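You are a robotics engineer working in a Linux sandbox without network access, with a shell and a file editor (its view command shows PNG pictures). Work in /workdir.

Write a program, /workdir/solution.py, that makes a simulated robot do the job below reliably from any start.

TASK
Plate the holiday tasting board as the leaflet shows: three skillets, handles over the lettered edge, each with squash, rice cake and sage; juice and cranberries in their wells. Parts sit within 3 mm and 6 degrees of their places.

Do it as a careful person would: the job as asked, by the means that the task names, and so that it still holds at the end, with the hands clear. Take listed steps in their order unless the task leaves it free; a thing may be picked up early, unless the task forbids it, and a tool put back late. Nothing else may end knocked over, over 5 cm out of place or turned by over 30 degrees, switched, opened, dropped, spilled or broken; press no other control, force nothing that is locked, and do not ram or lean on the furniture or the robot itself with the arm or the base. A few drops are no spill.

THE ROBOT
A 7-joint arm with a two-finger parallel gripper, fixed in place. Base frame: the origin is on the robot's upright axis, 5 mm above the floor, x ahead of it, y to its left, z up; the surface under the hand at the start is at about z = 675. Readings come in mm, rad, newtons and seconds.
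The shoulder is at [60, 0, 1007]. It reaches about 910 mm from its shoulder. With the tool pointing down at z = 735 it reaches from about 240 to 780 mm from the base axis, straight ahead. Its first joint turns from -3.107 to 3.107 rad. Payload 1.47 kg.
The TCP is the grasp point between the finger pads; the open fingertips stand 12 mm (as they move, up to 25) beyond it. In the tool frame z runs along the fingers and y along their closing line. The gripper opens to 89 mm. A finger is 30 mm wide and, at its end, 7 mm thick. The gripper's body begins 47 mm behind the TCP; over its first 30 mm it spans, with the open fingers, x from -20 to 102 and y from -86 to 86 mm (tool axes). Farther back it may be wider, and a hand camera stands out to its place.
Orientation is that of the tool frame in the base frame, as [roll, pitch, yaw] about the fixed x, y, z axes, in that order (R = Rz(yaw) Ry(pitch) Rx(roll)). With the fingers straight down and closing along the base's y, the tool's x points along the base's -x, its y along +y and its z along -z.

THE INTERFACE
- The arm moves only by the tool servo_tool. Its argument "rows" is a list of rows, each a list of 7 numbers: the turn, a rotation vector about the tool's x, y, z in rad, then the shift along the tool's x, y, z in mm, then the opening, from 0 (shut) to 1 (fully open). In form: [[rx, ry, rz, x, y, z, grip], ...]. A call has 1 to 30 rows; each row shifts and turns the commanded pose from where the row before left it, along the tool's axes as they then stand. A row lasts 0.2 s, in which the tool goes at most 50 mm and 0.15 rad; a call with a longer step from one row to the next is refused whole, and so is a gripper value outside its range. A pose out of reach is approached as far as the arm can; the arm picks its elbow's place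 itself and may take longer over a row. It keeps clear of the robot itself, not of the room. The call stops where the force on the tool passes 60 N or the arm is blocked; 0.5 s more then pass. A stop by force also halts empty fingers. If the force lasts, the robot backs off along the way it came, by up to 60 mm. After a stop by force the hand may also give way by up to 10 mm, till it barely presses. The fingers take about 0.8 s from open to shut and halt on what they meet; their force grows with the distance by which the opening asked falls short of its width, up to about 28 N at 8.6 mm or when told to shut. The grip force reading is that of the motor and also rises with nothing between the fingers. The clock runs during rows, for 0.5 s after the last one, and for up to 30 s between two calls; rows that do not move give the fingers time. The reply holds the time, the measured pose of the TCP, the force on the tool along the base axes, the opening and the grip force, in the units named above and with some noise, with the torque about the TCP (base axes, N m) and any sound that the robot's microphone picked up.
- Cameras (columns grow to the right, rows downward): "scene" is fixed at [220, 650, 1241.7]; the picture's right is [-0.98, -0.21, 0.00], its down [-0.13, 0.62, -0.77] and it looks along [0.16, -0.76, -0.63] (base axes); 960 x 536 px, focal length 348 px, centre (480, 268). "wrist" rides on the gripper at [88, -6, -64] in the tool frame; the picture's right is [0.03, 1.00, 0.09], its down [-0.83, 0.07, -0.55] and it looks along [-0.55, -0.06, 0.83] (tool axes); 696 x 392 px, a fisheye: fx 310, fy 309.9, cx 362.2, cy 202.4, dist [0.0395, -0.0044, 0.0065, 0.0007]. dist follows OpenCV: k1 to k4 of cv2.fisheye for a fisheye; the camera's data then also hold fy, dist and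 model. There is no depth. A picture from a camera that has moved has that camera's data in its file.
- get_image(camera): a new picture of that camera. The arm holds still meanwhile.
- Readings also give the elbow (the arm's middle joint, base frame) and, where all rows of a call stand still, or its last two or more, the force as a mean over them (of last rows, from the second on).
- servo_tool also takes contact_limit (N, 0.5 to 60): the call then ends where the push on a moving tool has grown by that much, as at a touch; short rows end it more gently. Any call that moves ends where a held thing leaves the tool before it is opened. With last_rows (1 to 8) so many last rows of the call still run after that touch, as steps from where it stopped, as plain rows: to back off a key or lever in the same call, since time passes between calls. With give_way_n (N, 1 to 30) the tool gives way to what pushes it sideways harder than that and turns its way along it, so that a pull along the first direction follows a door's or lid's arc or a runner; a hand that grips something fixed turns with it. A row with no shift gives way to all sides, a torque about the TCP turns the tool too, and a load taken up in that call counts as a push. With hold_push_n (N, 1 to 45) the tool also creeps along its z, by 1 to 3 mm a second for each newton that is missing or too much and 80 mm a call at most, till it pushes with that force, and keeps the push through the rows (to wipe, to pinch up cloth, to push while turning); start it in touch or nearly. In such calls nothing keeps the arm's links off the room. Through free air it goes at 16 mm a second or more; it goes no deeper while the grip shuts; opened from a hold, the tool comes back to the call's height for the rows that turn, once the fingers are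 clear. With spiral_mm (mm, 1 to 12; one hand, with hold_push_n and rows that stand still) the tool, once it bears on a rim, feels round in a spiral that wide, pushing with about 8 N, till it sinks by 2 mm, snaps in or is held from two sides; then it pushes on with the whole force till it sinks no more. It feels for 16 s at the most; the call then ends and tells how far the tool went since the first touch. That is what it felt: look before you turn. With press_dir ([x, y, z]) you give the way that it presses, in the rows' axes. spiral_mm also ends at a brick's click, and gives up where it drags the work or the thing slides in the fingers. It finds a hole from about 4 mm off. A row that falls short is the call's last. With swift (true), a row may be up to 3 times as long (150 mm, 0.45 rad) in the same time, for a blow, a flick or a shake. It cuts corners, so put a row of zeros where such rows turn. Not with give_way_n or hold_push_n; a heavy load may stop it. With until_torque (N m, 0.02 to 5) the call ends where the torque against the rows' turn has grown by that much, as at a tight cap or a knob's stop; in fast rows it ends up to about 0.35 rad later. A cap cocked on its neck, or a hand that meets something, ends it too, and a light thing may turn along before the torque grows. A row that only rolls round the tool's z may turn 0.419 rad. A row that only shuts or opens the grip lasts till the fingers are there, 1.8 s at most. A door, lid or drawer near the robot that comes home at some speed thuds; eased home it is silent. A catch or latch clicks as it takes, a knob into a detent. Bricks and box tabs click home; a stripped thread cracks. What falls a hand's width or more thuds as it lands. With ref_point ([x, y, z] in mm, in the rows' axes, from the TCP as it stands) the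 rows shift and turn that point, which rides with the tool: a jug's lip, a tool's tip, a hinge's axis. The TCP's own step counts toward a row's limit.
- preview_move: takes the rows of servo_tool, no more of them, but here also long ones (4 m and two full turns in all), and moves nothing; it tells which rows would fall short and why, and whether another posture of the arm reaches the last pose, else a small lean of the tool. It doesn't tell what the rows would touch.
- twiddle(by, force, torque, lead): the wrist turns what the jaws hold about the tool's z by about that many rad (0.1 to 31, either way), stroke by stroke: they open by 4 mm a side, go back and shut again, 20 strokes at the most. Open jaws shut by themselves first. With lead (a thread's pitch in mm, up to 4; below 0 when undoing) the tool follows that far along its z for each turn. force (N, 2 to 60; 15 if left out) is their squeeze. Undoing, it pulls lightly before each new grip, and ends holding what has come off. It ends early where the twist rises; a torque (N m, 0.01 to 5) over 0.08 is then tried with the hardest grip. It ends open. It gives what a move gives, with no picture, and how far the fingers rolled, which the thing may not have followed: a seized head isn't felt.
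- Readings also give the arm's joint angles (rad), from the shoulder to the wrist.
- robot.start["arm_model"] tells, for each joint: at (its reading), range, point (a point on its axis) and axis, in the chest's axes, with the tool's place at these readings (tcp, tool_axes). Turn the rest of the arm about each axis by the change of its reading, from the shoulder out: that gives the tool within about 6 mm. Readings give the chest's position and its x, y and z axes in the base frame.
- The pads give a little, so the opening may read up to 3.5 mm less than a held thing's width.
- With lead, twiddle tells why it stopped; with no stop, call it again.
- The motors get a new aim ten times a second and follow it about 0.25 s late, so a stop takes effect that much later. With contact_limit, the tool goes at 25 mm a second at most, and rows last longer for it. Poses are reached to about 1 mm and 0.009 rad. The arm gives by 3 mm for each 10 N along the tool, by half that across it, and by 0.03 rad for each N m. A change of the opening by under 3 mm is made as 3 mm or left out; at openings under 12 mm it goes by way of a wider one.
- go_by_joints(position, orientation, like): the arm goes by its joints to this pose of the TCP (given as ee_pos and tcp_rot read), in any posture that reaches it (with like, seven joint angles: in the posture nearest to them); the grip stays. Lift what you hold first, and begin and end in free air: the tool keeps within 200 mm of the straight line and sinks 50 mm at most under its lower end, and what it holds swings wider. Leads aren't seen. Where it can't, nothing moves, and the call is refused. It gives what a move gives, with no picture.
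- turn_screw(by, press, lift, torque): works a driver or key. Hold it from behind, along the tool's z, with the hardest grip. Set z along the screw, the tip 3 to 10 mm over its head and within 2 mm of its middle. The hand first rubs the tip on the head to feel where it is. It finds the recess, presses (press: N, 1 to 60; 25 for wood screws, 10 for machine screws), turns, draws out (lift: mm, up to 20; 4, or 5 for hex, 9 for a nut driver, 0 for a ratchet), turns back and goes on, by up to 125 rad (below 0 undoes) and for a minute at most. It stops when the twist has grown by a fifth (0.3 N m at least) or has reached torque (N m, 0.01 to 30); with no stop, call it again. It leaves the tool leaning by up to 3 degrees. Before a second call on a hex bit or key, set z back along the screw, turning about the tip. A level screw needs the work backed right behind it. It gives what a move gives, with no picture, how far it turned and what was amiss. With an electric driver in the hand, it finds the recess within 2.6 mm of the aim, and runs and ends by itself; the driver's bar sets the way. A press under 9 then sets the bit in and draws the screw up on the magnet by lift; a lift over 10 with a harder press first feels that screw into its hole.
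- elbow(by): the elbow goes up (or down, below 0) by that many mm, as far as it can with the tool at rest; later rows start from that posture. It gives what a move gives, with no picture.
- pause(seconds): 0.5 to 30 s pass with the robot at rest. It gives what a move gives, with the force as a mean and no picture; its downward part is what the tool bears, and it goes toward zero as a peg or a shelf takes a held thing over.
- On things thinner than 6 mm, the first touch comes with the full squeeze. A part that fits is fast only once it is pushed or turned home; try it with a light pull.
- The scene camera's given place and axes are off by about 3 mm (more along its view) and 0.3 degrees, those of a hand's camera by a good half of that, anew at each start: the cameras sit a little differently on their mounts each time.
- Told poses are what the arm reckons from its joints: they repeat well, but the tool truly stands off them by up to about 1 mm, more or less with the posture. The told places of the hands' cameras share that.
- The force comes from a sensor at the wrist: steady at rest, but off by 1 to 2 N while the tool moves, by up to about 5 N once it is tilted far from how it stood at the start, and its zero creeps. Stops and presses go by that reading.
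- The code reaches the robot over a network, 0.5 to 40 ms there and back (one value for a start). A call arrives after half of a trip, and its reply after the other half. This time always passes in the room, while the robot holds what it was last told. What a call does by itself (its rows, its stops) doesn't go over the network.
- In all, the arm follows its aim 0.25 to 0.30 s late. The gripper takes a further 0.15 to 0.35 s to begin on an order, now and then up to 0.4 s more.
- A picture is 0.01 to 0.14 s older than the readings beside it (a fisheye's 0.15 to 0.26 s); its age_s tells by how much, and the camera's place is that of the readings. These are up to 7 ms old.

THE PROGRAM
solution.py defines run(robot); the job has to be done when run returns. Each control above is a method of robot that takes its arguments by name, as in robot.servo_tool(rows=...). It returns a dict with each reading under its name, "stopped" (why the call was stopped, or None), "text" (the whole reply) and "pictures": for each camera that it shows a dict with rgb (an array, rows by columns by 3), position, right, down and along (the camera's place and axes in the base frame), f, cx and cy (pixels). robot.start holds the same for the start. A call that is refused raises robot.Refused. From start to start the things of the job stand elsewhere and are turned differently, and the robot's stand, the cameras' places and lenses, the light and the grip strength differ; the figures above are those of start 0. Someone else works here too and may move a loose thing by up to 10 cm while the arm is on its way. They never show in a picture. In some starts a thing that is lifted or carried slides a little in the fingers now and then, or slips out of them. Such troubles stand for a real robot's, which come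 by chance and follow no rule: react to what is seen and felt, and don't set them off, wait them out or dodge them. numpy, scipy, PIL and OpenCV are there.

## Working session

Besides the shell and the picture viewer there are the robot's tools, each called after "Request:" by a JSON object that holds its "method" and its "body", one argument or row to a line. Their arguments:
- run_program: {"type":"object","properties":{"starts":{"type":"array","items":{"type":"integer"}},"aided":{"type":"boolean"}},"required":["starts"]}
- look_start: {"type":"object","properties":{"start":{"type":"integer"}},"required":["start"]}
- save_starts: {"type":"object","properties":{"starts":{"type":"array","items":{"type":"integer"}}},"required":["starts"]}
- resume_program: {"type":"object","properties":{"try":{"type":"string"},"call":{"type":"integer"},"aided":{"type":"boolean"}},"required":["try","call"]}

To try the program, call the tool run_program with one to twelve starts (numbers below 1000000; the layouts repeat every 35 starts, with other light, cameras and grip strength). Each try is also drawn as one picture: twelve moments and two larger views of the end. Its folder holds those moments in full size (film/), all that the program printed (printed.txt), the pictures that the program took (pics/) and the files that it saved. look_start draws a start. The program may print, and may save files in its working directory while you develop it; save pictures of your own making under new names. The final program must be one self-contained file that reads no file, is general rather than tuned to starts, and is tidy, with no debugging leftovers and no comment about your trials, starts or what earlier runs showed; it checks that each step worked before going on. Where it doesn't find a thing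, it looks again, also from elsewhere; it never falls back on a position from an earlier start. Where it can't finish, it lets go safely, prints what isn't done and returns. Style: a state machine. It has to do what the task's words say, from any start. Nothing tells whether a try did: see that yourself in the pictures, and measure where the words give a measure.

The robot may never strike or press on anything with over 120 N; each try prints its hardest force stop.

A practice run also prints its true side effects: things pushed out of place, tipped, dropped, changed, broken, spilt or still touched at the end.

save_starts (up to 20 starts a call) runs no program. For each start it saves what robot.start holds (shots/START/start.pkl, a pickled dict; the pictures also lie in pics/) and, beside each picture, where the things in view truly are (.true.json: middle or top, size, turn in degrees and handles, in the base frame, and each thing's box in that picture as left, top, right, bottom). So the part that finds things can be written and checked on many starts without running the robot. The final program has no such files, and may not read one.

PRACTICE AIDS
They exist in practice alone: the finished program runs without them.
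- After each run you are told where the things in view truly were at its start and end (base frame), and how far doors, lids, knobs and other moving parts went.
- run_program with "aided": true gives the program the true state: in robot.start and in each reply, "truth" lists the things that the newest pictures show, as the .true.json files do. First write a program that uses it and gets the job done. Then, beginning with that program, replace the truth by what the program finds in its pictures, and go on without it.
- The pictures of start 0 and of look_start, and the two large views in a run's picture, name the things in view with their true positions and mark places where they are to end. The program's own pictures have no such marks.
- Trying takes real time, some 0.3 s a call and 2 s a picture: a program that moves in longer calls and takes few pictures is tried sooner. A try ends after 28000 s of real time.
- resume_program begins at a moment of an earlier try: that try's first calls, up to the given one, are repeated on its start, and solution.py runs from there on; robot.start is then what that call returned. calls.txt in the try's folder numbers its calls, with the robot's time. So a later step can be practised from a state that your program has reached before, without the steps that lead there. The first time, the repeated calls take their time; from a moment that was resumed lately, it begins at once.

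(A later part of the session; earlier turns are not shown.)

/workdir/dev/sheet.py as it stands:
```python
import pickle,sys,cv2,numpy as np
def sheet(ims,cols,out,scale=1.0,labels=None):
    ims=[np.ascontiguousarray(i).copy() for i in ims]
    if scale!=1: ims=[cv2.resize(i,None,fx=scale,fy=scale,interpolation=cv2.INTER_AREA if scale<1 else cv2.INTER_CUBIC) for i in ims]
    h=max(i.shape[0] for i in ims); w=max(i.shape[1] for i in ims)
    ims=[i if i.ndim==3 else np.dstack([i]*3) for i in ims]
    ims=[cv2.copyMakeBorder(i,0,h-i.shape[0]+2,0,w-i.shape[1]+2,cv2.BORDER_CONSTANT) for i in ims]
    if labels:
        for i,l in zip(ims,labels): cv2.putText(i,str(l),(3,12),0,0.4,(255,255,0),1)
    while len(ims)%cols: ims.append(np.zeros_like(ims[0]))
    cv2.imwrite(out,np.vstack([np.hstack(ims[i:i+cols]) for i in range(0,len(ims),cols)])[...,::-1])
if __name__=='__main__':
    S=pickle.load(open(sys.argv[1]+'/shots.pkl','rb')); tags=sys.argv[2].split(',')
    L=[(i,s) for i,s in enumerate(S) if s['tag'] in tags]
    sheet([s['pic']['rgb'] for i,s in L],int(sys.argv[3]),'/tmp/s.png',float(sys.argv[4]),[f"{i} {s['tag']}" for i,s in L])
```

Request:
{"method": "run_program", "body": {
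  "starts": [70,105,187,184,198,150,156,122],
  "aided": true
}}

```text
start 70: the program ran to its end; ended at 847 s after 643 calls; force stops 0; side effects: none; picture: runs/034_start70/film.png
truly, at the start (base frame, mm): tasting board middle [550.0, 43.0, 686.0], turned 4.0 degrees; mini skillet middle [447.0, -200.0, 686.0], turned -4.0 degrees; small juice bottle middle [490.0, -288.0, 718.0], turned 100.0 degrees; squash slice middle [431.0, 231.0, 686.0], turned 158.0 degrees; rice cake middle [444.0, 293.0, 688.0], turned -74.0 degrees; sage tip middle [429.0, 372.0, 688.0], turned -42.0 degrees; mini skillet middle [581.0, -206.0, 686.0], turned 2.0 degrees; small juice bottle middle [492.0, -362.0, 718.0], turned -1.0 degrees; squash slice middle [532.0, 252.0, 686.0], turned 39.0 degrees; rice cake middle [500.0, 307.0, 688.0], turned -29.0 degrees; sage tip middle [514.0, 384.0, 688.0], turned -34.0 degrees; mini skillet middle [733.0, -203.0, 686.0], turned -84.0 degrees; small juice bottle middle [766.0, -280.0, 718.0], turned -121.0 degrees; squash slice middle [637.0, 236.0, 686.0], turned 77.0 degrees; rice cake middle [586.0, 335.0, 688.0], turned -52.0 degrees; sage tip middle [599.0, 396.0, 688.0], turned -26.0 degrees
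truly, at the end (base frame, mm): tasting board middle [550.0, 43.0, 686.0], turned 4.0 degrees; mini skillet middle [554.0, -6.0, 700.0], turned 4.0 degrees; small juice bottle middle [485.0, 95.0, 732.0], turned 104.0 degrees; squash slice middle [450.0, 9.0, 701.0], turned 162.0 degrees; rice cake middle [452.0, 9.0, 719.0], turned -84.0 degrees; sage tip middle [452.0, 9.0, 738.0], turned 4.0 degrees; mini skillet middle [655.0, 1.0, 700.0], turned 4.0 degrees; small juice bottle middle [546.0, 99.0, 732.0], turned 3.0 degrees; squash slice middle [551.0, 17.0, 701.0], turned 44.0 degrees; rice cake middle [551.0, 16.0, 719.0], turned -41.0 degrees; sage tip middle [553.0, 17.0, 738.0], turned 4.0 degrees; mini skillet middle [452.0, -14.0, 700.0], turned 4.0 degrees; small juice bottle middle [424.0, 89.0, 732.0], turned -131.0 degrees; squash slice middle [653.0, 24.0, 701.0], turned 82.0 degrees; rice cake middle [654.0, 23.0, 719.0], turned -63.0 degrees; sage tip middle [654.0, 23.0, 738.0], turned 4.0 degrees
GRASP: the skillet is not under the fingers
The board is plated.

start 105: the program ran to its end; ended at 947 s after 707 calls; force stops 0; side effects: none; picture: runs/034_start105/film.png
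truly, at the start (base frame, mm): tasting board middle [550.0, 43.0, 686.0], turned 4.0 degrees; mini skillet middle [447.0, -200.0, 686.0], turned -4.0 degrees; small juice bottle middle [490.0, -288.0, 718.0], turned 100.0 degrees; squash slice middle [431.0, 231.0, 686.0], turned 158.0 degrees; rice cake middle [444.0, 293.0, 688.0], turned -74.0 degrees; sage tip middle [429.0, 372.0, 688.0], turned -42.0 degrees; mini skillet middle [581.0, -206.0, 686.0], turned 2.0 degrees; small juice bottle middle [492.0, -362.0, 718.0], turned -1.0 degrees; squash slice middle [532.0, 252.0, 686.0], turned 39.0 degrees; rice cake middle [500.0, 307.0, 688.0], turned -29.0 degrees; sage tip middle [514.0, 384.0, 688.0], turned -34.0 degrees; mini skillet middle [733.0, -203.0, 686.0], turned -84.0 degrees; small juice bottle middle [766.0, -280.0, 718.0], turned -121.0 degrees; squash slice middle [637.0, 236.0, 686.0], turned 77.0 degrees; rice cake middle [586.0, 335.0, 688.0], turned -52.0 degrees; sage tip middle [599.0, 396.0, 688.0], turned -26.0 degrees
truly, at the end (base frame, mm): tasting board middle [550.0, 43.0, 686.0], turned 4.0 degrees; mini skillet middle [453.0, -13.0, 700.0], turned 5.0 degrees; small juice bottle middle [547.0, 98.0, 732.0], turned 104.0 degrees; squash slice middle [430.0, 232.0, 686.0], turned 159.0 degrees; rice cake middle [452.0, 9.0, 719.0], turned -84.0 degrees; sage tip middle [442.0, 294.0, 688.0], turned -8.0 degrees; mini skillet middle [554.0, -6.0, 700.0], turned 4.0 degrees; small juice bottle middle [486.0, 94.0, 732.0], turned 3.0 degrees; squash slice middle [451.0, 8.0, 701.0], turned 43.0 degrees; rice cake middle [552.0, 16.0, 719.0], turned -40.0 degrees; sage tip middle [452.0, 9.0, 738.0], turned 4.0 degrees; mini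 skillet middle [652.0, -66.0, 690.0], turned -130.0 degrees; small juice bottle middle [426.0, 89.0, 732.0], turned -98.0 degrees; squash slice middle [552.0, 17.0, 701.0], turned 69.0 degrees; rice cake middle [586.0, 335.0, 688.0], turned -52.0 degrees; sage tip middle [552.0, 16.0, 738.0], turned 4.0 degrees
LOOK: there is no way to take the skillet
LOOK: there is no way to take the skillet
LOOK: there is no way to take the skillet
LOOK: there is no way to take the skillet
LOOK: there is no way to take the skillet
LOOK: there is no way to take the skillet
LOOK: there is no way to take the skillet
LOOK: there is no way to take the skillet
LOOK: there is no way to take the skillet
GRASP: the skillet does not stay level when held by its handle
Not done: skillet 3, squash 3, rice cake 3, sage 3

start 187: the program ran to its end; ended at 2382 s after 1664 calls; force stops 0; side effects: none; picture: runs/034_start187/film.png
truly, at the start (base frame, mm): tasting board middle [436.0, 128.0, 674.0], turned -15.0 degrees; mini skillet middle [440.0, -159.0, 674.0], turned -14.0 degrees; small juice bottle middle [459.0, -39.0, 706.0], turned 113.0 degrees; squash slice middle [341.0, 331.0, 674.0], turned -73.0 degrees; rice cake middle [323.0, 427.0, 676.0], turned 7.0 degrees; sage tip middle [313.0, 485.0, 676.0], turned -34.0 degrees; mini skillet middle [380.0, -348.0, 674.0], turned -83.0 degrees; small juice bottle middle [567.0, -264.0, 706.0], turned -94.0 degrees; squash slice middle [412.0, 384.0, 674.0], turned -109.0 degrees; rice cake middle [396.0, 443.0, 676.0], turned -168.0 degrees; sage tip middle [393.0, 507.0, 676.0], turned -26.0 degrees; mini skillet middle [691.0, -218.0, 674.0], turned 156.0 degrees; small juice bottle middle [611.0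, -295.0, 706.0], turned -109.0 degrees; squash slice middle [496.0, 374.0, 674.0], turned 9.0 degrees; rice cake middle [487.0, 454.0, 676.0], turned -41.0 degrees; sage tip middle [473.0, 529.0, 676.0], turned -18.0 degrees
truly, at the end (base frame, mm): tasting board middle [436.0, 128.0, 674.0], turned -15.0 degrees; mini skillet middle [315.0, 104.0, 688.0], turned -15.0 degrees; small juice bottle middle [452.0, 187.0, 719.0], turned 113.0 degrees; squash slice middle [320.0, 124.0, 689.0], turned -74.0 degrees; rice cake middle [323.0, 427.0, 676.0], turned 7.0 degrees; sage tip middle [313.0, 485.0, 676.0], turned -34.0 degrees; mini skillet middle [529.0, 46.0, 688.0], turned -15.0 degrees; small juice bottle middle [324.0, 221.0, 719.0], turned -93.0 degrees; squash slice middle [418.0, 353.0, 674.0], turned -48.0 degrees; rice cake middle [396.0, 443.0, 676.0], turned -168.0 degrees; sage tip middle [393.0, 507.0, 676.0], turned -26.0 degrees; mini skillet middle [422.0, 76.0, 688.0], turned -15.0 degrees; small juice bottle middle [388.0, 204.0, 719.0], turned -110.0 degrees; squash slice middle [496.0, 375.0, 674.0], turned 159.0 degrees; rice cake middle [487.0, 454.0, 676.0], turned -41.0 degrees; sage tip middle [473.0, 529.0, 676.0], turned -18.0 degrees
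GRASP: the skillet is not under the fingers
GRASP: the fingers did not get hold of the squash
GRASP: the fingers did not get hold of the squash
GRASP: the fingers did not get hold of the squash
GRASP: the fingers did not get hold of the squash
GRASP: the fingers did not get hold of the squash
GRASP: the fingers did not get hold of the squash
GRASP: the fingers did not get hold of the squash
GRASP: the fingers did not get hold of the squash
GRASP: the fingers did not get hold of the squash
SET_DOWN: something is in the way of the squash
SET_DOWN: something is in the way of the squash
SET_DOWN: something is in the way of the squash
SET_DOWN: something is in the way of the squash
SET_DOWN: something is in the way of the squash
SET_DOWN: something is in the way of the squash
SET_DOWN: something is in the way of the squash
SET_DOWN: something is in the way of the squash
SET_DOWN: something is in the way of the squash
SET_DOWN: something is in the way of the squash
SET_DOWN: something is in the way of the squash
SET_DOWN: something is in the way of the squash
SET_DOWN: something is in the way of the squash
SET_DOWN: something is in the way of the squash
SET_DOWN: something is in the way of the squash
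SET_DOWN: something is in the way of the squash
SET_DOWN: something is in the way of the squash
SET_DOWN: something is in the way of the squash
SET_DOWN: something is in the way of the squash
SET_DOWN: something is in the way of the squash
Not done: squash 1, squash 2, squash 3, rice cake 1, rice cake 2, rice cake 3, sage 1, sage 2, sage 3, cranberry pot 1

start 184: the program ran to its end; ended at 1590 s after 1278 calls; force stops 0; side effects: none; picture: runs/034_start184/film.png
truly, at the start (base frame, mm): tasting board middle [528.0, 102.0, 741.0], turned -78.0 degrees; mini skillet middle [361.0, 72.0, 741.0], turned -8.0 degrees; small juice bottle middle [380.0, -222.0, 770.0], turned -108.0 degrees; squash slice middle [464.0, 348.0, 742.0], turned -45.0 degrees; rice cake middle [416.0, 427.0, 744.0], turned 131.0 degrees; sage tip middle [433.0, 501.0, 744.0], turned -44.0 degrees; mini skillet middle [475.0, -151.0, 741.0], turned -17.0 degrees; small juice bottle middle [683.0, -282.0, 770.0], turned 20.0 degrees; squash slice middle [535.0, 339.0, 742.0], turned -159.0 degrees; rice cake middle [544.0, 436.0, 744.0], turned -135.0 degrees; sage tip middle [519.0, 509.0, 744.0], turned -36.0 degrees; mini skillet middle [573.0, -193.0, 741.0], turned -12.0 degrees; small juice bottle middle [356.0, -124.0, 770.0], turned -120.0 degrees; squash slice middle [610.0, 387.0, 742.0], turned -29.0 degrees; rice cake middle [602.0, 468.0, 744.0], turned 106.0 degrees; sage tip middle [604.0, 518.0, 744.0], turned -28.0 degrees
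truly, at the end (base frame, mm): tasting board middle [528.0, 102.0, 741.0], turned -78.0 degrees; mini skillet middle [501.0, -6.0, 754.0], turned -78.0 degrees; small juice bottle middle [570.0, 172.0, 783.0], turned -92.0 degrees; squash slice middle [483.0, 194.0, 755.0], turned -121.0 degrees; rice cake middle [482.0, 194.0, 771.0], turned 126.0 degrees; sage tip middle [482.0, 193.0, 789.0], turned -79.0 degrees; mini skillet middle [460.0, 190.0, 754.0], turned -78.0 degrees; small juice bottle middle [558.0, 231.0, 783.0], turned 35.0 degrees; squash slice middle [503.0, 96.0, 755.0], turned -165.0 degrees; rice cake middle [522.0, -2.0, 771.0], turned -142.0 degrees; sage tip middle [502.0, 96.0, 789.0], turned -78.0 degrees; mini skillet middle [481.0, 91.0, 754.0], turned -76.0 degrees; small juice bottle middle [582.0, 113.0, 783.0], turned -108.0 degrees; squash slice middle [522.0, -1.0, 755.0], turned -42.0 degrees; rice cake middle [501.0, 96.0, 771.0], turned 116.0 degrees; sage tip middle [522.0, -2.0, 789.0], turned -79.0 degrees
CARRY: the squash did not get there: None
CARRY: the squash did not get there: None
GRASP: the fingers did not get hold of the squash
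CARRY: the squash did not get there: None
CARRY: the squash did not get there: None
GRASP: the fingers did not get hold of the squash
SET_DOWN: the rice cake is no longer in the fingers
The board is plated.

start 198: the program ran to its end; ended at 849 s after 668 calls; force stops 0; side effects: none; picture: runs/034_start198/film.png
truly, at the start (base frame, mm): tasting board middle [569.0, 43.0, 747.0], turned -177.0 degrees; mini skillet middle [448.0, -226.0, 747.0], turned -95.0 degrees; small juice bottle middle [640.0, -452.0, 776.0], turned 165.0 degrees; squash slice middle [463.0, 265.0, 748.0], turned -144.0 degrees; rice cake middle [427.0, 322.0, 750.0], turned 176.0 degrees; sage tip middle [418.0, 394.0, 749.0], turned -36.0 degrees; mini skillet middle [613.0, -229.0, 747.0], turned 17.0 degrees; small juice bottle middle [675.0, -333.0, 776.0], turned -13.0 degrees; squash slice middle [523.0, 266.0, 748.0], turned 160.0 degrees; rice cake middle [515.0, 341.0, 750.0], turned -10.0 degrees; sage tip middle [490.0, 413.0, 749.0], turned -28.0 degrees; mini skillet middle [702.0, -176.0, 747.0], turned 24.0 degrees; small juice bottle middle [526.0, -84.0, 776.0], turned 31.0 degrees; squash slice middle [587.0, 297.0, 748.0], turned -30.0 degrees; rice cake middle [577.0, 380.0, 750.0], turned 93.0 degrees; sage tip middle [562.0, 431.0, 749.0], turned -20.0 degrees
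truly, at the end (base frame, mm): tasting board middle [569.0, 43.0, 747.0], turned -177.0 degrees; mini skillet middle [669.0, 97.0, 760.0], turned -178.0 degrees; small juice bottle middle [633.0, -9.0, 789.0], turned 168.0 degrees; squash slice middle [469.0, 66.0, 761.0], turned -117.0 degrees; rice cake middle [670.0, 75.0, 777.0], turned 164.0 degrees; sage tip middle [669.0, 75.0, 795.0], turned 2.0 degrees; mini skillet middle [568.0, 92.0, 760.0], turned -177.0 degrees; small juice bottle middle [693.0, -6.0, 789.0], turned -4.0 degrees; squash slice middle [569.0, 71.0, 761.0], turned 162.0 degrees; rice cake middle [469.0, 67.0, 777.0], turned -32.0 degrees; sage tip middle [469.0, 66.0, 795.0], turned 2.0 degrees; mini skillet middle [468.0, 88.0, 760.0], turned -178.0 degrees; small juice bottle middle [573.0, -12.0, 789.0], turned 34.0 degrees; squash slice middle [670.0, 75.0, 761.0], turned -27.0 degrees; rice cake middle [570.0, 71.0, 777.0], turned 80.0 degrees; sage tip middle [569.0, 71.0, 795.0], turned 2.0 degrees
GRASP: the squash is not under the fingers
The board is plated.

start 150: the program ran to its end; ended at 1680 s after 1285 calls; force stops 0; side effects: none; picture: runs/034_start150/film.png
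truly, at the start (base frame, mm): tasting board middle [393.0, -151.0, 778.0], turned -136.0 degrees; mini skillet middle [192.0, -372.0, 778.0], turned -1.0 degrees; small juice bottle middle [335.0, -520.0, 812.0], turned -63.0 degrees; squash slice middle [435.0, 141.0, 779.0], turned -11.0 degrees; rice cake middle [430.0, 218.0, 781.0], turned -28.0 degrees; sage tip middle [440.0, 290.0, 781.0], turned -45.0 degrees; mini skillet middle [383.0, -416.0, 778.0], turned -83.0 degrees; small juice bottle middle [403.0, -627.0, 812.0], turned 74.0 degrees; squash slice middle [533.0, 152.0, 779.0], turned -157.0 degrees; rice cake middle [513.0, 207.0, 781.0], turned -38.0 degrees; sage tip middle [529.0, 298.0, 781.0], turned -37.0 degrees; mini skillet middle [646.0, -518.0, 778.0], turned 70.0 degrees; small juice bottle middle [504.0, -582.0, 812.0], turned -47.0 degrees; squash slice middle [611.0, 143.0, 779.0], turned 36.0 degrees; rice cake middle [637.0, 217.0, 781.0], turned 108.0 degrees; sage tip middle [618.0, 306.0, 781.0], turned -29.0 degrees
truly, at the end (base frame, mm): tasting board middle [393.0, -151.0, 778.0], turned -136.0 degrees; mini skillet middle [358.0, -114.0, 793.0], turned -136.0 degrees; small juice bottle middle [525.0, -104.0, 826.0], turned -85.0 degrees; squash slice middle [450.0, -64.0, 794.0], turned -18.0 degrees; rice cake middle [430.0, 218.0, 781.0], turned -28.0 degrees; sage tip middle [440.0, 290.0, 781.0], turned -45.0 degrees; mini skillet middle [433.0, -41.0, 793.0], turned -136.0 degrees; small juice bottle middle [434.0, -192.0, 826.0], turned 74.0 degrees; squash slice middle [436.0, 142.0, 779.0], turned -144.0 degrees; rice cake middle [513.0, 207.0, 781.0], turned -38.0 degrees; sage tip middle [529.0, 298.0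, 781.0], turned -37.0 degrees; mini skillet middle [283.0, -186.0, 793.0], turned -139.0 degrees; small juice bottle middle [480.0, -148.0, 826.0], turned -43.0 degrees; squash slice middle [583.0, 258.0, 779.0], turned 172.0 degrees; rice cake middle [637.0, 217.0, 781.0], turned 108.0 degrees; sage tip middle [618.0, 306.0, 781.0], turned -29.0 degrees
GRASP: the fingers did not get hold of the squash
GRASP: the fingers did not get hold of the squash
GRASP: the fingers did not get hold of the squash
GRASP: the fingers did not get hold of the squash
GRASP: the fingers did not get hold of the squash
GRASP: the fingers did not get hold of the squash
GRASP: the fingers did not get hold of the squash
GRASP: the fingers did not get hold of the squash
GRASP: the fingers did not get hold of the squash
CARRY: the board is not where it was
Not done: squash 1, squash 2, squash 3, rice cake 1, rice cake 2, rice cake 3, sage 1, sage 2, sage 3

start 156: the program ran to its end; ended at 1092 s after 821 calls; force stops 0; side effects: none; picture: runs/034_start156/film.png
truly, at the start (base frame, mm): tasting board middle [562.0, 58.0, 787.0], turned -87.0 degrees; mini skillet middle [393.0, -41.0, 787.0], turned 3.0 degrees; small juice bottle middle [562.0, -406.0, 817.0], turned 110.0 degrees; squash slice middle [402.0, 321.0, 788.0], turned -27.0 degrees; rice cake middle [389.0, 406.0, 790.0], turned 17.0 degrees; sage tip middle [388.0, 476.0, 790.0], turned -45.0 degrees; mini skillet middle [559.0, -210.0, 787.0], turned -176.0 degrees; small juice bottle middle [597.0, -307.0, 817.0], turned -5.0 degrees; squash slice middle [478.0, 317.0, 788.0], turned 117.0 degrees; rice cake middle [475.0, 388.0, 790.0], turned 160.0 degrees; sage tip middle [477.0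, 484.0, 790.0], turned -37.0 degrees; mini skillet middle [833.0, -289.0, 787.0], turned 78.0 degrees; small juice bottle middle [406.0, -190.0, 817.0], turned 39.0 degrees; squash slice middle [564.0, 351.0, 788.0], turned -162.0 degrees; rice cake middle [582.0, 414.0, 790.0], turned -175.0 degrees; sage tip middle [567.0, 493.0, 790.0], turned -29.0 degrees
truly, at the end (base frame, mm): tasting board middle [562.0, 58.0, 787.0], turned -87.0 degrees; mini skillet middle [503.0, 166.0, 800.0], turned -87.0 degrees; small juice bottle middle [616.0, 194.0, 830.0], turned 114.0 degrees; squash slice middle [528.0, 167.0, 801.0], turned -24.0 degrees; rice cake middle [533.0, 56.0, 818.0], turned 0.0 degrees; sage tip middle [527.0, 166.0, 837.0], turned -88.0 degrees; mini skillet middle [508.0, 56.0, 800.0], turned -87.0 degrees; small juice bottle middle [620.0, 128.0, 830.0], turned -2.0 degrees; squash slice middle [537.0, -54.0, 801.0], turned 108.0 degrees; rice cake middle [537.0, -55.0, 818.0], turned 153.0 degrees; sage tip middle [533.0, 55.0, 837.0], turned -87.0 degrees; mini skillet middle [513.0, -55.0, 800.0], turned -87.0 degrees; small juice bottle middle [623.0, 61.0, 830.0], turned 42.0 degrees; squash slice middle [533.0, 57.0, 801.0], turned -178.0 degrees; rice cake middle [527.0, 167.0, 818.0], turned -172.0 degrees; sage tip middle [537.0, -56.0, 837.0], turned -88.0 degrees
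CARRY: the squash did not get there: None
GRASP: the rice cake is not under the fingers
The board is plated.

start 122: the program ran to its end; ended at 1175 s after 890 calls; force stops 0; side effects: tb juice2 was dropped, not set down; picture: runs/034_start122/film.png
truly, at the start (base frame, mm): tasting board middle [516.0, 178.0, 702.0], turned -74.0 degrees; mini skillet middle [351.0, 63.0, 702.0], turned 30.0 degrees; small juice bottle middle [426.0, -231.0, 731.0], turned 108.0 degrees; squash slice middle [367.0, 434.0, 703.0], turned 148.0 degrees; rice cake middle [343.0, 517.0, 705.0], turned -16.0 degrees; sage tip middle [348.0, 602.0, 704.0], turned -45.0 degrees; mini skillet middle [435.0, -97.0, 702.0], turned -6.0 degrees; small juice bottle middle [555.0, -283.0, 731.0], turned -5.0 degrees; squash slice middle [418.0, 469.0, 703.0], turned -81.0 degrees; rice cake middle [421.0, 554.0, 705.0], turned 102.0 degrees; sage tip middle [423.0, 608.0, 704.0], turned -37.0 degrees; mini skillet middle [625.0, -62.0, 702.0], turned -90.0 degrees; small juice bottle middle [800.0, -135.0, 731.0], turned -125.0 degrees; squash slice middle [502.0, 472.0, 703.0], turned 25.0 degrees; rice cake middle [489.0, 529.0, 705.0], turned 171.0 degrees; sage tip middle [497.0, 616.0, 704.0], turned -29.0 degrees
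truly, at the end (base frame, mm): tasting board middle [516.0, 179.0, 702.0], turned -74.0 degrees; mini skillet middle [471.0, 165.0, 715.0], turned -73.0 degrees; small juice bottle middle [567.0, 193.0, 744.0], turned 109.0 degrees; squash slice middle [464.0, 263.0, 716.0], turned 148.0 degrees; rice cake middle [464.0, 263.0, 732.0], turned -16.0 degrees; sage tip middle [464.0, 264.0, 750.0], turned -74.0 degrees; mini skillet middle [444.0, 258.0, 715.0], turned -74.0 degrees; small juice bottle middle [551.0, 250.0, 744.0], turned -8.0 degrees; squash slice middle [491.0, 170.0, 716.0], turned -169.0 degrees; rice cake middle [491.0, 171.0, 732.0], turned 104.0 degrees; sage tip middle [491.0, 169.0, 750.0], turned -74.0 degrees; mini skillet middle [497.0, 71.0, 715.0], turned -72.0 degrees; small juice bottle middle [735.0, -17.0, 707.0], turned -139.0 degrees; squash slice middle [518.0, 77.0, 716.0], turned 24.0 degrees; rice cake middle [518.0, 77.0, 732.0], turned 171.0 degrees; sage tip middle [518.0, 77.0, 750.0], turned -74.0 degrees
GRASP: the skillet does not stay level when held by its handle
GRASP: the skillet is not under the fingers
LOOK: there is no way to take the fallen juice bottle
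LOOK: there is no way to take the fallen juice bottle
LOOK: there is no way to take the fallen juice bottle
LOOK: there is no way to take the fallen juice bottle
LOOK: there is no way to take the fallen juice bottle
LOOK: there is no way to take the fallen juice bottle
LOOK: there is no way to take the fallen juice bottle
LOOK: there is no way to take the fallen juice bottle
LOOK: there is no way to take the fallen juice bottle
Not done: juice bottle 3
```

```bash
cd /workdir; grep -n -m1 "did not get hold" runs/034_start187/log.txt; n=$(grep -n -m1 "did not get hold" runs/034_start187/log.txt | cut -d: -f1); sed -n "$((n-32)),$((n+30))p" runs/034_start187/log.txt | cut -c1-170
```

```text
163:  !! Setback('the fingers did not get hold of the squash')
SET_DOWN call 229 shot 58 skillet
    stop 231 stopped in row 11: the force on the tool changed by as much as was ask [517.4   7.4 710.1] [ 0.1  0.2 -1.6]
    lower [ 0.3 -0.4  0.1] 27.90
CHECK call 233 shot 58 skillet
    stop 237 stopped in row 22: the force on the tool changed by as much as was ask [534.9  69.9 705.8] [ 0.4 -0.1  0.5]
    stop 239 stopped in row 8: the force on the tool changed by as much as was aske [534.7  70.  706. ] [ 0.2 -0.1 -0.1]
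    felt 0.42
    measure_board [-0.3 -0.1  0. ] 0.96
    RESULT skillet True 1.40 0.37 [ 0.9 -1.   0. ] true [ 0.8 -1.3  0.8] 0 tilt 0
CHOOSE call 244 shot 59 
LOOK call 244 shot 59 squash
    go_by_joints [ 0.9 -0.1  0.   2.4  0.   0.7 -0. ]
    seen [341.9 329.9 665.1] true [-0.9  1.1  0.9]  tilt 0 r 434 cost 3.78 [-0.1  0.   0. ] [0.3 0.  0. ] 0
GRASP call 248 shot 60 squash
    there 0.92 [-1.9 -1.   0. ]
    grip 50.82 51.70 1.40
    grip 50.56 51.70 2.20
    width 51.92 51.70 ask 50.56 N 2.10
CARRY call 259 shot 61 squash
    DROP at 11 of 8 [321.5 128.2 739.4]
  !! Setback('the squash did not get there: the held thing left the tool')
SEARCH call 265 shot 61 squash
    find_stray ('squash', array([317.8, 120.5, 676.7]), 0)
LOCATE call 272 shot 63 squash
    find_stray ('squash', array([319.8, 122.5, 680.7]), 0)
    LOCATED squash [318.8 122.  683.1] tilt 2 true [ 0.3 -0.3 -2.4] 0 board True
CHOOSE call 281 shot 66 
LOOK call 281 shot 66 squash
    seen [318.6 121.7 683.1] true [ 0.4  0.3 -2.1]  tilt 0 r 286 cost 5.43 [-2.5  0.2  0. ] [-2.4  0.2  0. ] None
GRASP call 284 shot 67 squash
    there 1.00 [-0.3  0.6 -0. ]
    grip 47.43 47.50 0.80
  !! Setback('the fingers did not get hold of the squash')
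LOCATE call 309 shot 68 squash
    find_stray ('squash', array([318.6, 121.7, 680.7]), 0)
    LOCATED squash [318.8 122.1 683.4] tilt 2 true [-0.7 -0.3 -2.6] 0 board True
CHOOSE call 319 shot 71 
LOOK call 319 shot 71 squash
    seen [318.4 121.8 683.4] true [-0.4  0.2 -2.4]  tilt 0 r 286 cost 7.64 [-2.   0.2  0. ] [-2.4  0.2  0. ] None
GRASP call 322 shot 72 squash
    there 1.00 [ 0.2  0.2 -0. ]
    grip 47.43 47.20 0.70
  !! Setback('the fingers did not get hold of the squash')
LOCATE call 347 shot 73 squash
    find_stray ('squash', array([318.4, 121.8, 680.7]), 0)
    LOCATED squash [318.7 121.9 683.5] tilt 3 true [-0.6 -0.3 -2.7] 0 board True
CHOOSE call 357 shot 76 
LOOK call 357 shot 76 squash
    seen [318.9 121.8 683.5] true [-0.9  0.2 -2.5]  tilt 0 r 287 cost 8.69 [ 0.6  0.1 -0. ] [0.2 0.1 0. ] None
GRASP call 360 shot 77 squash
    there 1.00 [ 0.4  1.2 -0.1]
    grip 48.39 48.10 0.40
  !! Setback('the fingers did not get hold of the squash')
LOCATE call 385 shot 78 squash
    find_stray ('squash', array([318.9, 119.8, 680.7]), 0)
    LOCATED squash [319.5 121.2 683.3] tilt 3 true [-0.5  0.4 -2.5] 0 board True
CHOOSE call 395 shot 81 
LOOK call 395 shot 81 squash
    seen [319.4 121.  683.3] true [-0.4  1.  -2.3]  tilt 0 r 287 cost 8.99 [-1.5  0.1 -0. ] [-1.9  0.1  0. ] None
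GRASP call 398 shot 82 squash
    there 1.00 [ 0.2  0.1 -0. ]
    grip 48.13 48.10 0.50
  !! Setback('the fingers did not get hold of the squash')
```

```bash
cd /workdir && n=$(grep -n -m1 "did not get hold" runs/034_start150/log.txt | cut -d: -f1); sed -n "$((n-22)),$((n+18))p" runs/034_start150/log.txt | cut -c1-170; echo ------; n=$(grep -n -m1 "did not get there: None" runs/034_start184/log.txt | cut -d: -f1); sed -n "$((n-14)),$((n+8))p" runs/034_start184/log.txt | cut -c1-170
```

```text
    RESULT skillet True 0.80 3.00 [0.8 0.2 0. ] true [0.1 0.3 0.4] -3 tilt 0
CHOOSE call 264 shot 59 
LOOK call 264 shot 59 squash
    go_by_joints [ 0.5 -0.2  0.   2.2  0.   1.   0. ]
    seen [435.3 141.6 770.5] true [-0.3 -0.6  0.5]  tilt 0 r 401 cost 3.43 [-0.9  0.   0. ] [-0.4  0.   0. ] 0
GRASP call 268 shot 60 squash
    there 0.95 [-1.6  0.3  0. ]
    grip 48.67 49.90 2.90
    width 49.77 49.90 ask 48.67 N 3.20
CARRY call 276 shot 61 squash
    DROP at 9 of 7 [449.4 -55.8 845.7]
  !! Setback('the squash did not get there: the held thing left the tool')
SEARCH call 282 shot 61 squash
    find_stray ('squash', array([447.6, -59.8, 789. ]), 0)
LOCATE call 289 shot 63 squash
    find_stray ('squash', array([447.6, -59.8, 786. ]), 0)
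    LOCATED squash [447.9 -60.4 790.1] tilt 5 true [-0.2 -0.7 -4.4] 0 board True
CHOOSE call 298 shot 66 
LOOK call 298 shot 66 squash
    seen [448.8 -60.5 790.2] true [-1.8 -0.5 -4.2]  tilt 0 r 390 cost 3.94 [ 0.9  0.  -0.1] [0.1 0.  0. ] None
GRASP call 301 shot 67 squash
    there 0.97 [0.6 1.3 0. ]
  !! Setback('the fingers did not get hold of the squash')
LOCATE call 327 shot 68 squash
    find_stray ('squash', array([448.8, -60.5, 786. ]), 0)
    LOCATED squash [448.7 -60.9 789.6] tilt 5 true [-0.1 -0.5 -3.9] 0 board True
CHOOSE call 337 shot 71 
LOOK call 337 shot 71 squash
    seen [449.1 -60.6 789.6] true [-1.1 -1.4 -3.6]  tilt 0 r 392 cost 5.64 [-1.7  0.1  0. ] [-1.9  0.2  0. ] None
GRASP call 340 shot 72 squash
    there 0.88 [-0.8 -0.7 -0.1]
  !! Setback('the fingers did not get hold of the squash')
LOCATE call 365 shot 73 squash
    find_stray ('squash', array([449.1, -60.6, 786. ]), 0)
    LOCATED squash [449.5 -61.8 790. ] tilt 10 true [-0.1 -0.7 -4.2] 0 board True
CHOOSE call 375 shot 76 
LOOK call 375 shot 76 squash
    seen [450.1 -62.  790.1] true [-2.1  0.  -4.1]  tilt 0 r 389 cost 3.32 [-2.2 -0.1  0.2] [-2.5  0.   0. ] None
GRASP call 378 shot 77 squash
    there 0.97 [-2.9 -0.4 -0.4]
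  !! Setback('the fingers did not get hold of the squash')
------
  !! Setback('the squash did not get there: the held thing left the tool')
SEARCH call 309 shot 66 squash
    find_stray ('squash', array([520.1, 236.6, 753.8]), 0)
LOCATE call 316 shot 68 squash
    find_stray ('squash', array([520.1, 236.6, 759.8]), 0)
    LOCATED squash [518.  235.4 760.9] tilt 19 true [-2.1  1.5 -1.8] 19 board True
CHOOSE call 325 shot 71 
LOOK call 325 shot 71 squash
    seen [517.5 235.4 761. ] true [  0.5   2.6 -11. ]  tilt 19 r 525 cost 0.03 [ 0.  -0.3  0. ] [-0.2  0.   0. ] None
GRASP call 328 shot 72 squash
    there 1.00 [ 1.1 -1.2 -0.1]
    grip 46.06 46.10 1.10
    width 47.16 45.60 ask 46.06 N 0.00
CARRY call 336 shot 73 squash
  !! Setback('the squash did not get there: None')
SEARCH call 339 shot 73 squash
    find_stray ('squash', array([519.4, 235.1, 753.8]), 0)
LOCATE call 346 shot 75 squash
    find_stray ('squash', array([519.4, 237.1, 756.8]), 0)
    LOCATED squash [517.5 235.  760.3] tilt 20 true [-1.7  0.9 -1.2] 19 board True
CHOOSE call 355 shot 78 
LOOK call 355 shot 78 squash
    seen [517.2 235.5 760.3] true [  0.8   1.5 -10.3]  tilt 19 r 525 cost 0.03 [ 0.  -0.4  0. ] [-0.2  0.   0. ] None
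```

```bash
cd /workdir && n=$(grep -n -m1 "no way to take" runs/034_start105/log.txt | cut -d: -f1); sed -n "$((n-14)),$((n+2))p" runs/034_start105/log.txt | cut -c1-170; echo ------; n=$(grep -n -m1 "no way to take" runs/034_start122/log.txt | cut -d: -f1); sed -n "$((n-14)),$((n+2))p" runs/034_start122/log.txt | cut -c1-170; grep -m1 find_leaflet runs/034_start122/log.txt
```

```text
    there 0.94 [ 0.1 -0.4  0. ]
    grip 4.19 17.20 20.10
    measure_held_skillet 0.39 [ 0.6  0.1 -0.5]
    width 17.19 17.20 ask 4.19 N 19.40
CARRY call 68 shot 18 skillet
    DROP at 4 of 5 [ 619.3 -144.1  754.3]
  !! Setback('the skillet did not get there: the held thing left the tool')
SEARCH call 74 shot 18 skillet
    find_stray ('skillet', array([ 667.9, -117.2,  675.4]), -58)
LOCATE call 81 shot 20 skillet
    find_stray ('skillet', array([ 665.9, -117.2,  678.4]), -56)
    LOCATED skillet [ 664.3 -118.3  674.9] tilt 5 true [ 0.1 -1.5  2.3] 4 board False
CHOOSE call 90 shot 23 
LOOK call 90 shot 23 skillet
  !! Setback('there is no way to take the skillet')
CHOOSE call 94 shot 24 
LOOK call 94 shot 24 skillet
------
GRASP call 771 shot 142 juice bottle
    there 0.95 [ 0.3 -0.2  0. ]
    grip 5.36 18.40 27.40
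    width 18.36 18.40 ask 5.36 N 27.70
CARRY call 779 shot 143 juice bottle
    DROP at 5 of 15 [770.7 -39.9 914.4]
  !! Setback('the juice bottle did not get there: the held thing left the tool')
SEARCH call 785 shot 143 juice bottle
    find_stray ('fallen juice bottle', array([736.7, -17.8, 691.5]), 130)
LOCATE call 792 shot 145 fallen juice bottle
    find_stray ('fallen juice bottle', array([736.7, -17.8, 691.5]), 130)
    LOCATED fallen juice bottle [735.6 -16.9 691.5] tilt 0 true [-0.6 -0.1  0. ] 91 board False
CHOOSE call 801 shot 148 
LOOK call 801 shot 148 fallen juice bottle
  !! Setback('there is no way to take the fallen juice bottle')
CHOOSE call 805 shot 149 
LOOK call 805 shot 149 fallen juice bottle
    find_leaflet [679.7 196.6 691.5] 12.26 392.00
```

```bash
cd /workdir/dev && cat show.py | head -20; python show.py 034_start105:20,22,23 034_start122:143,146,148 3 0.8
```

```text
import pickle,sys
sys.path.insert(0,'/workdir/dev')
from sheet import sheet
# usage: show.py run:shot,shot run:shot ... [cols scale]
ims=[];lab=[];A=[a for a in sys.argv[1:] if ':' in a];B=[a for a in sys.argv[1:] if ':' not in a]
for a in A:
    r,ix=a.split(':'); S=pickle.load(open(f'/workdir/runs/{r}/shots.pkl','rb'))
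    for i in map(int,ix.split(',')): ims.append(S[i]['pic']['rgb']); lab.append(f"{r} {i} {S[i]['tag']} {S[i].get('kind')}")
sheet(ims,int(B[0]) if B else 3,'/tmp/s.png',float(B[1]) if B else 0.7,lab)
```

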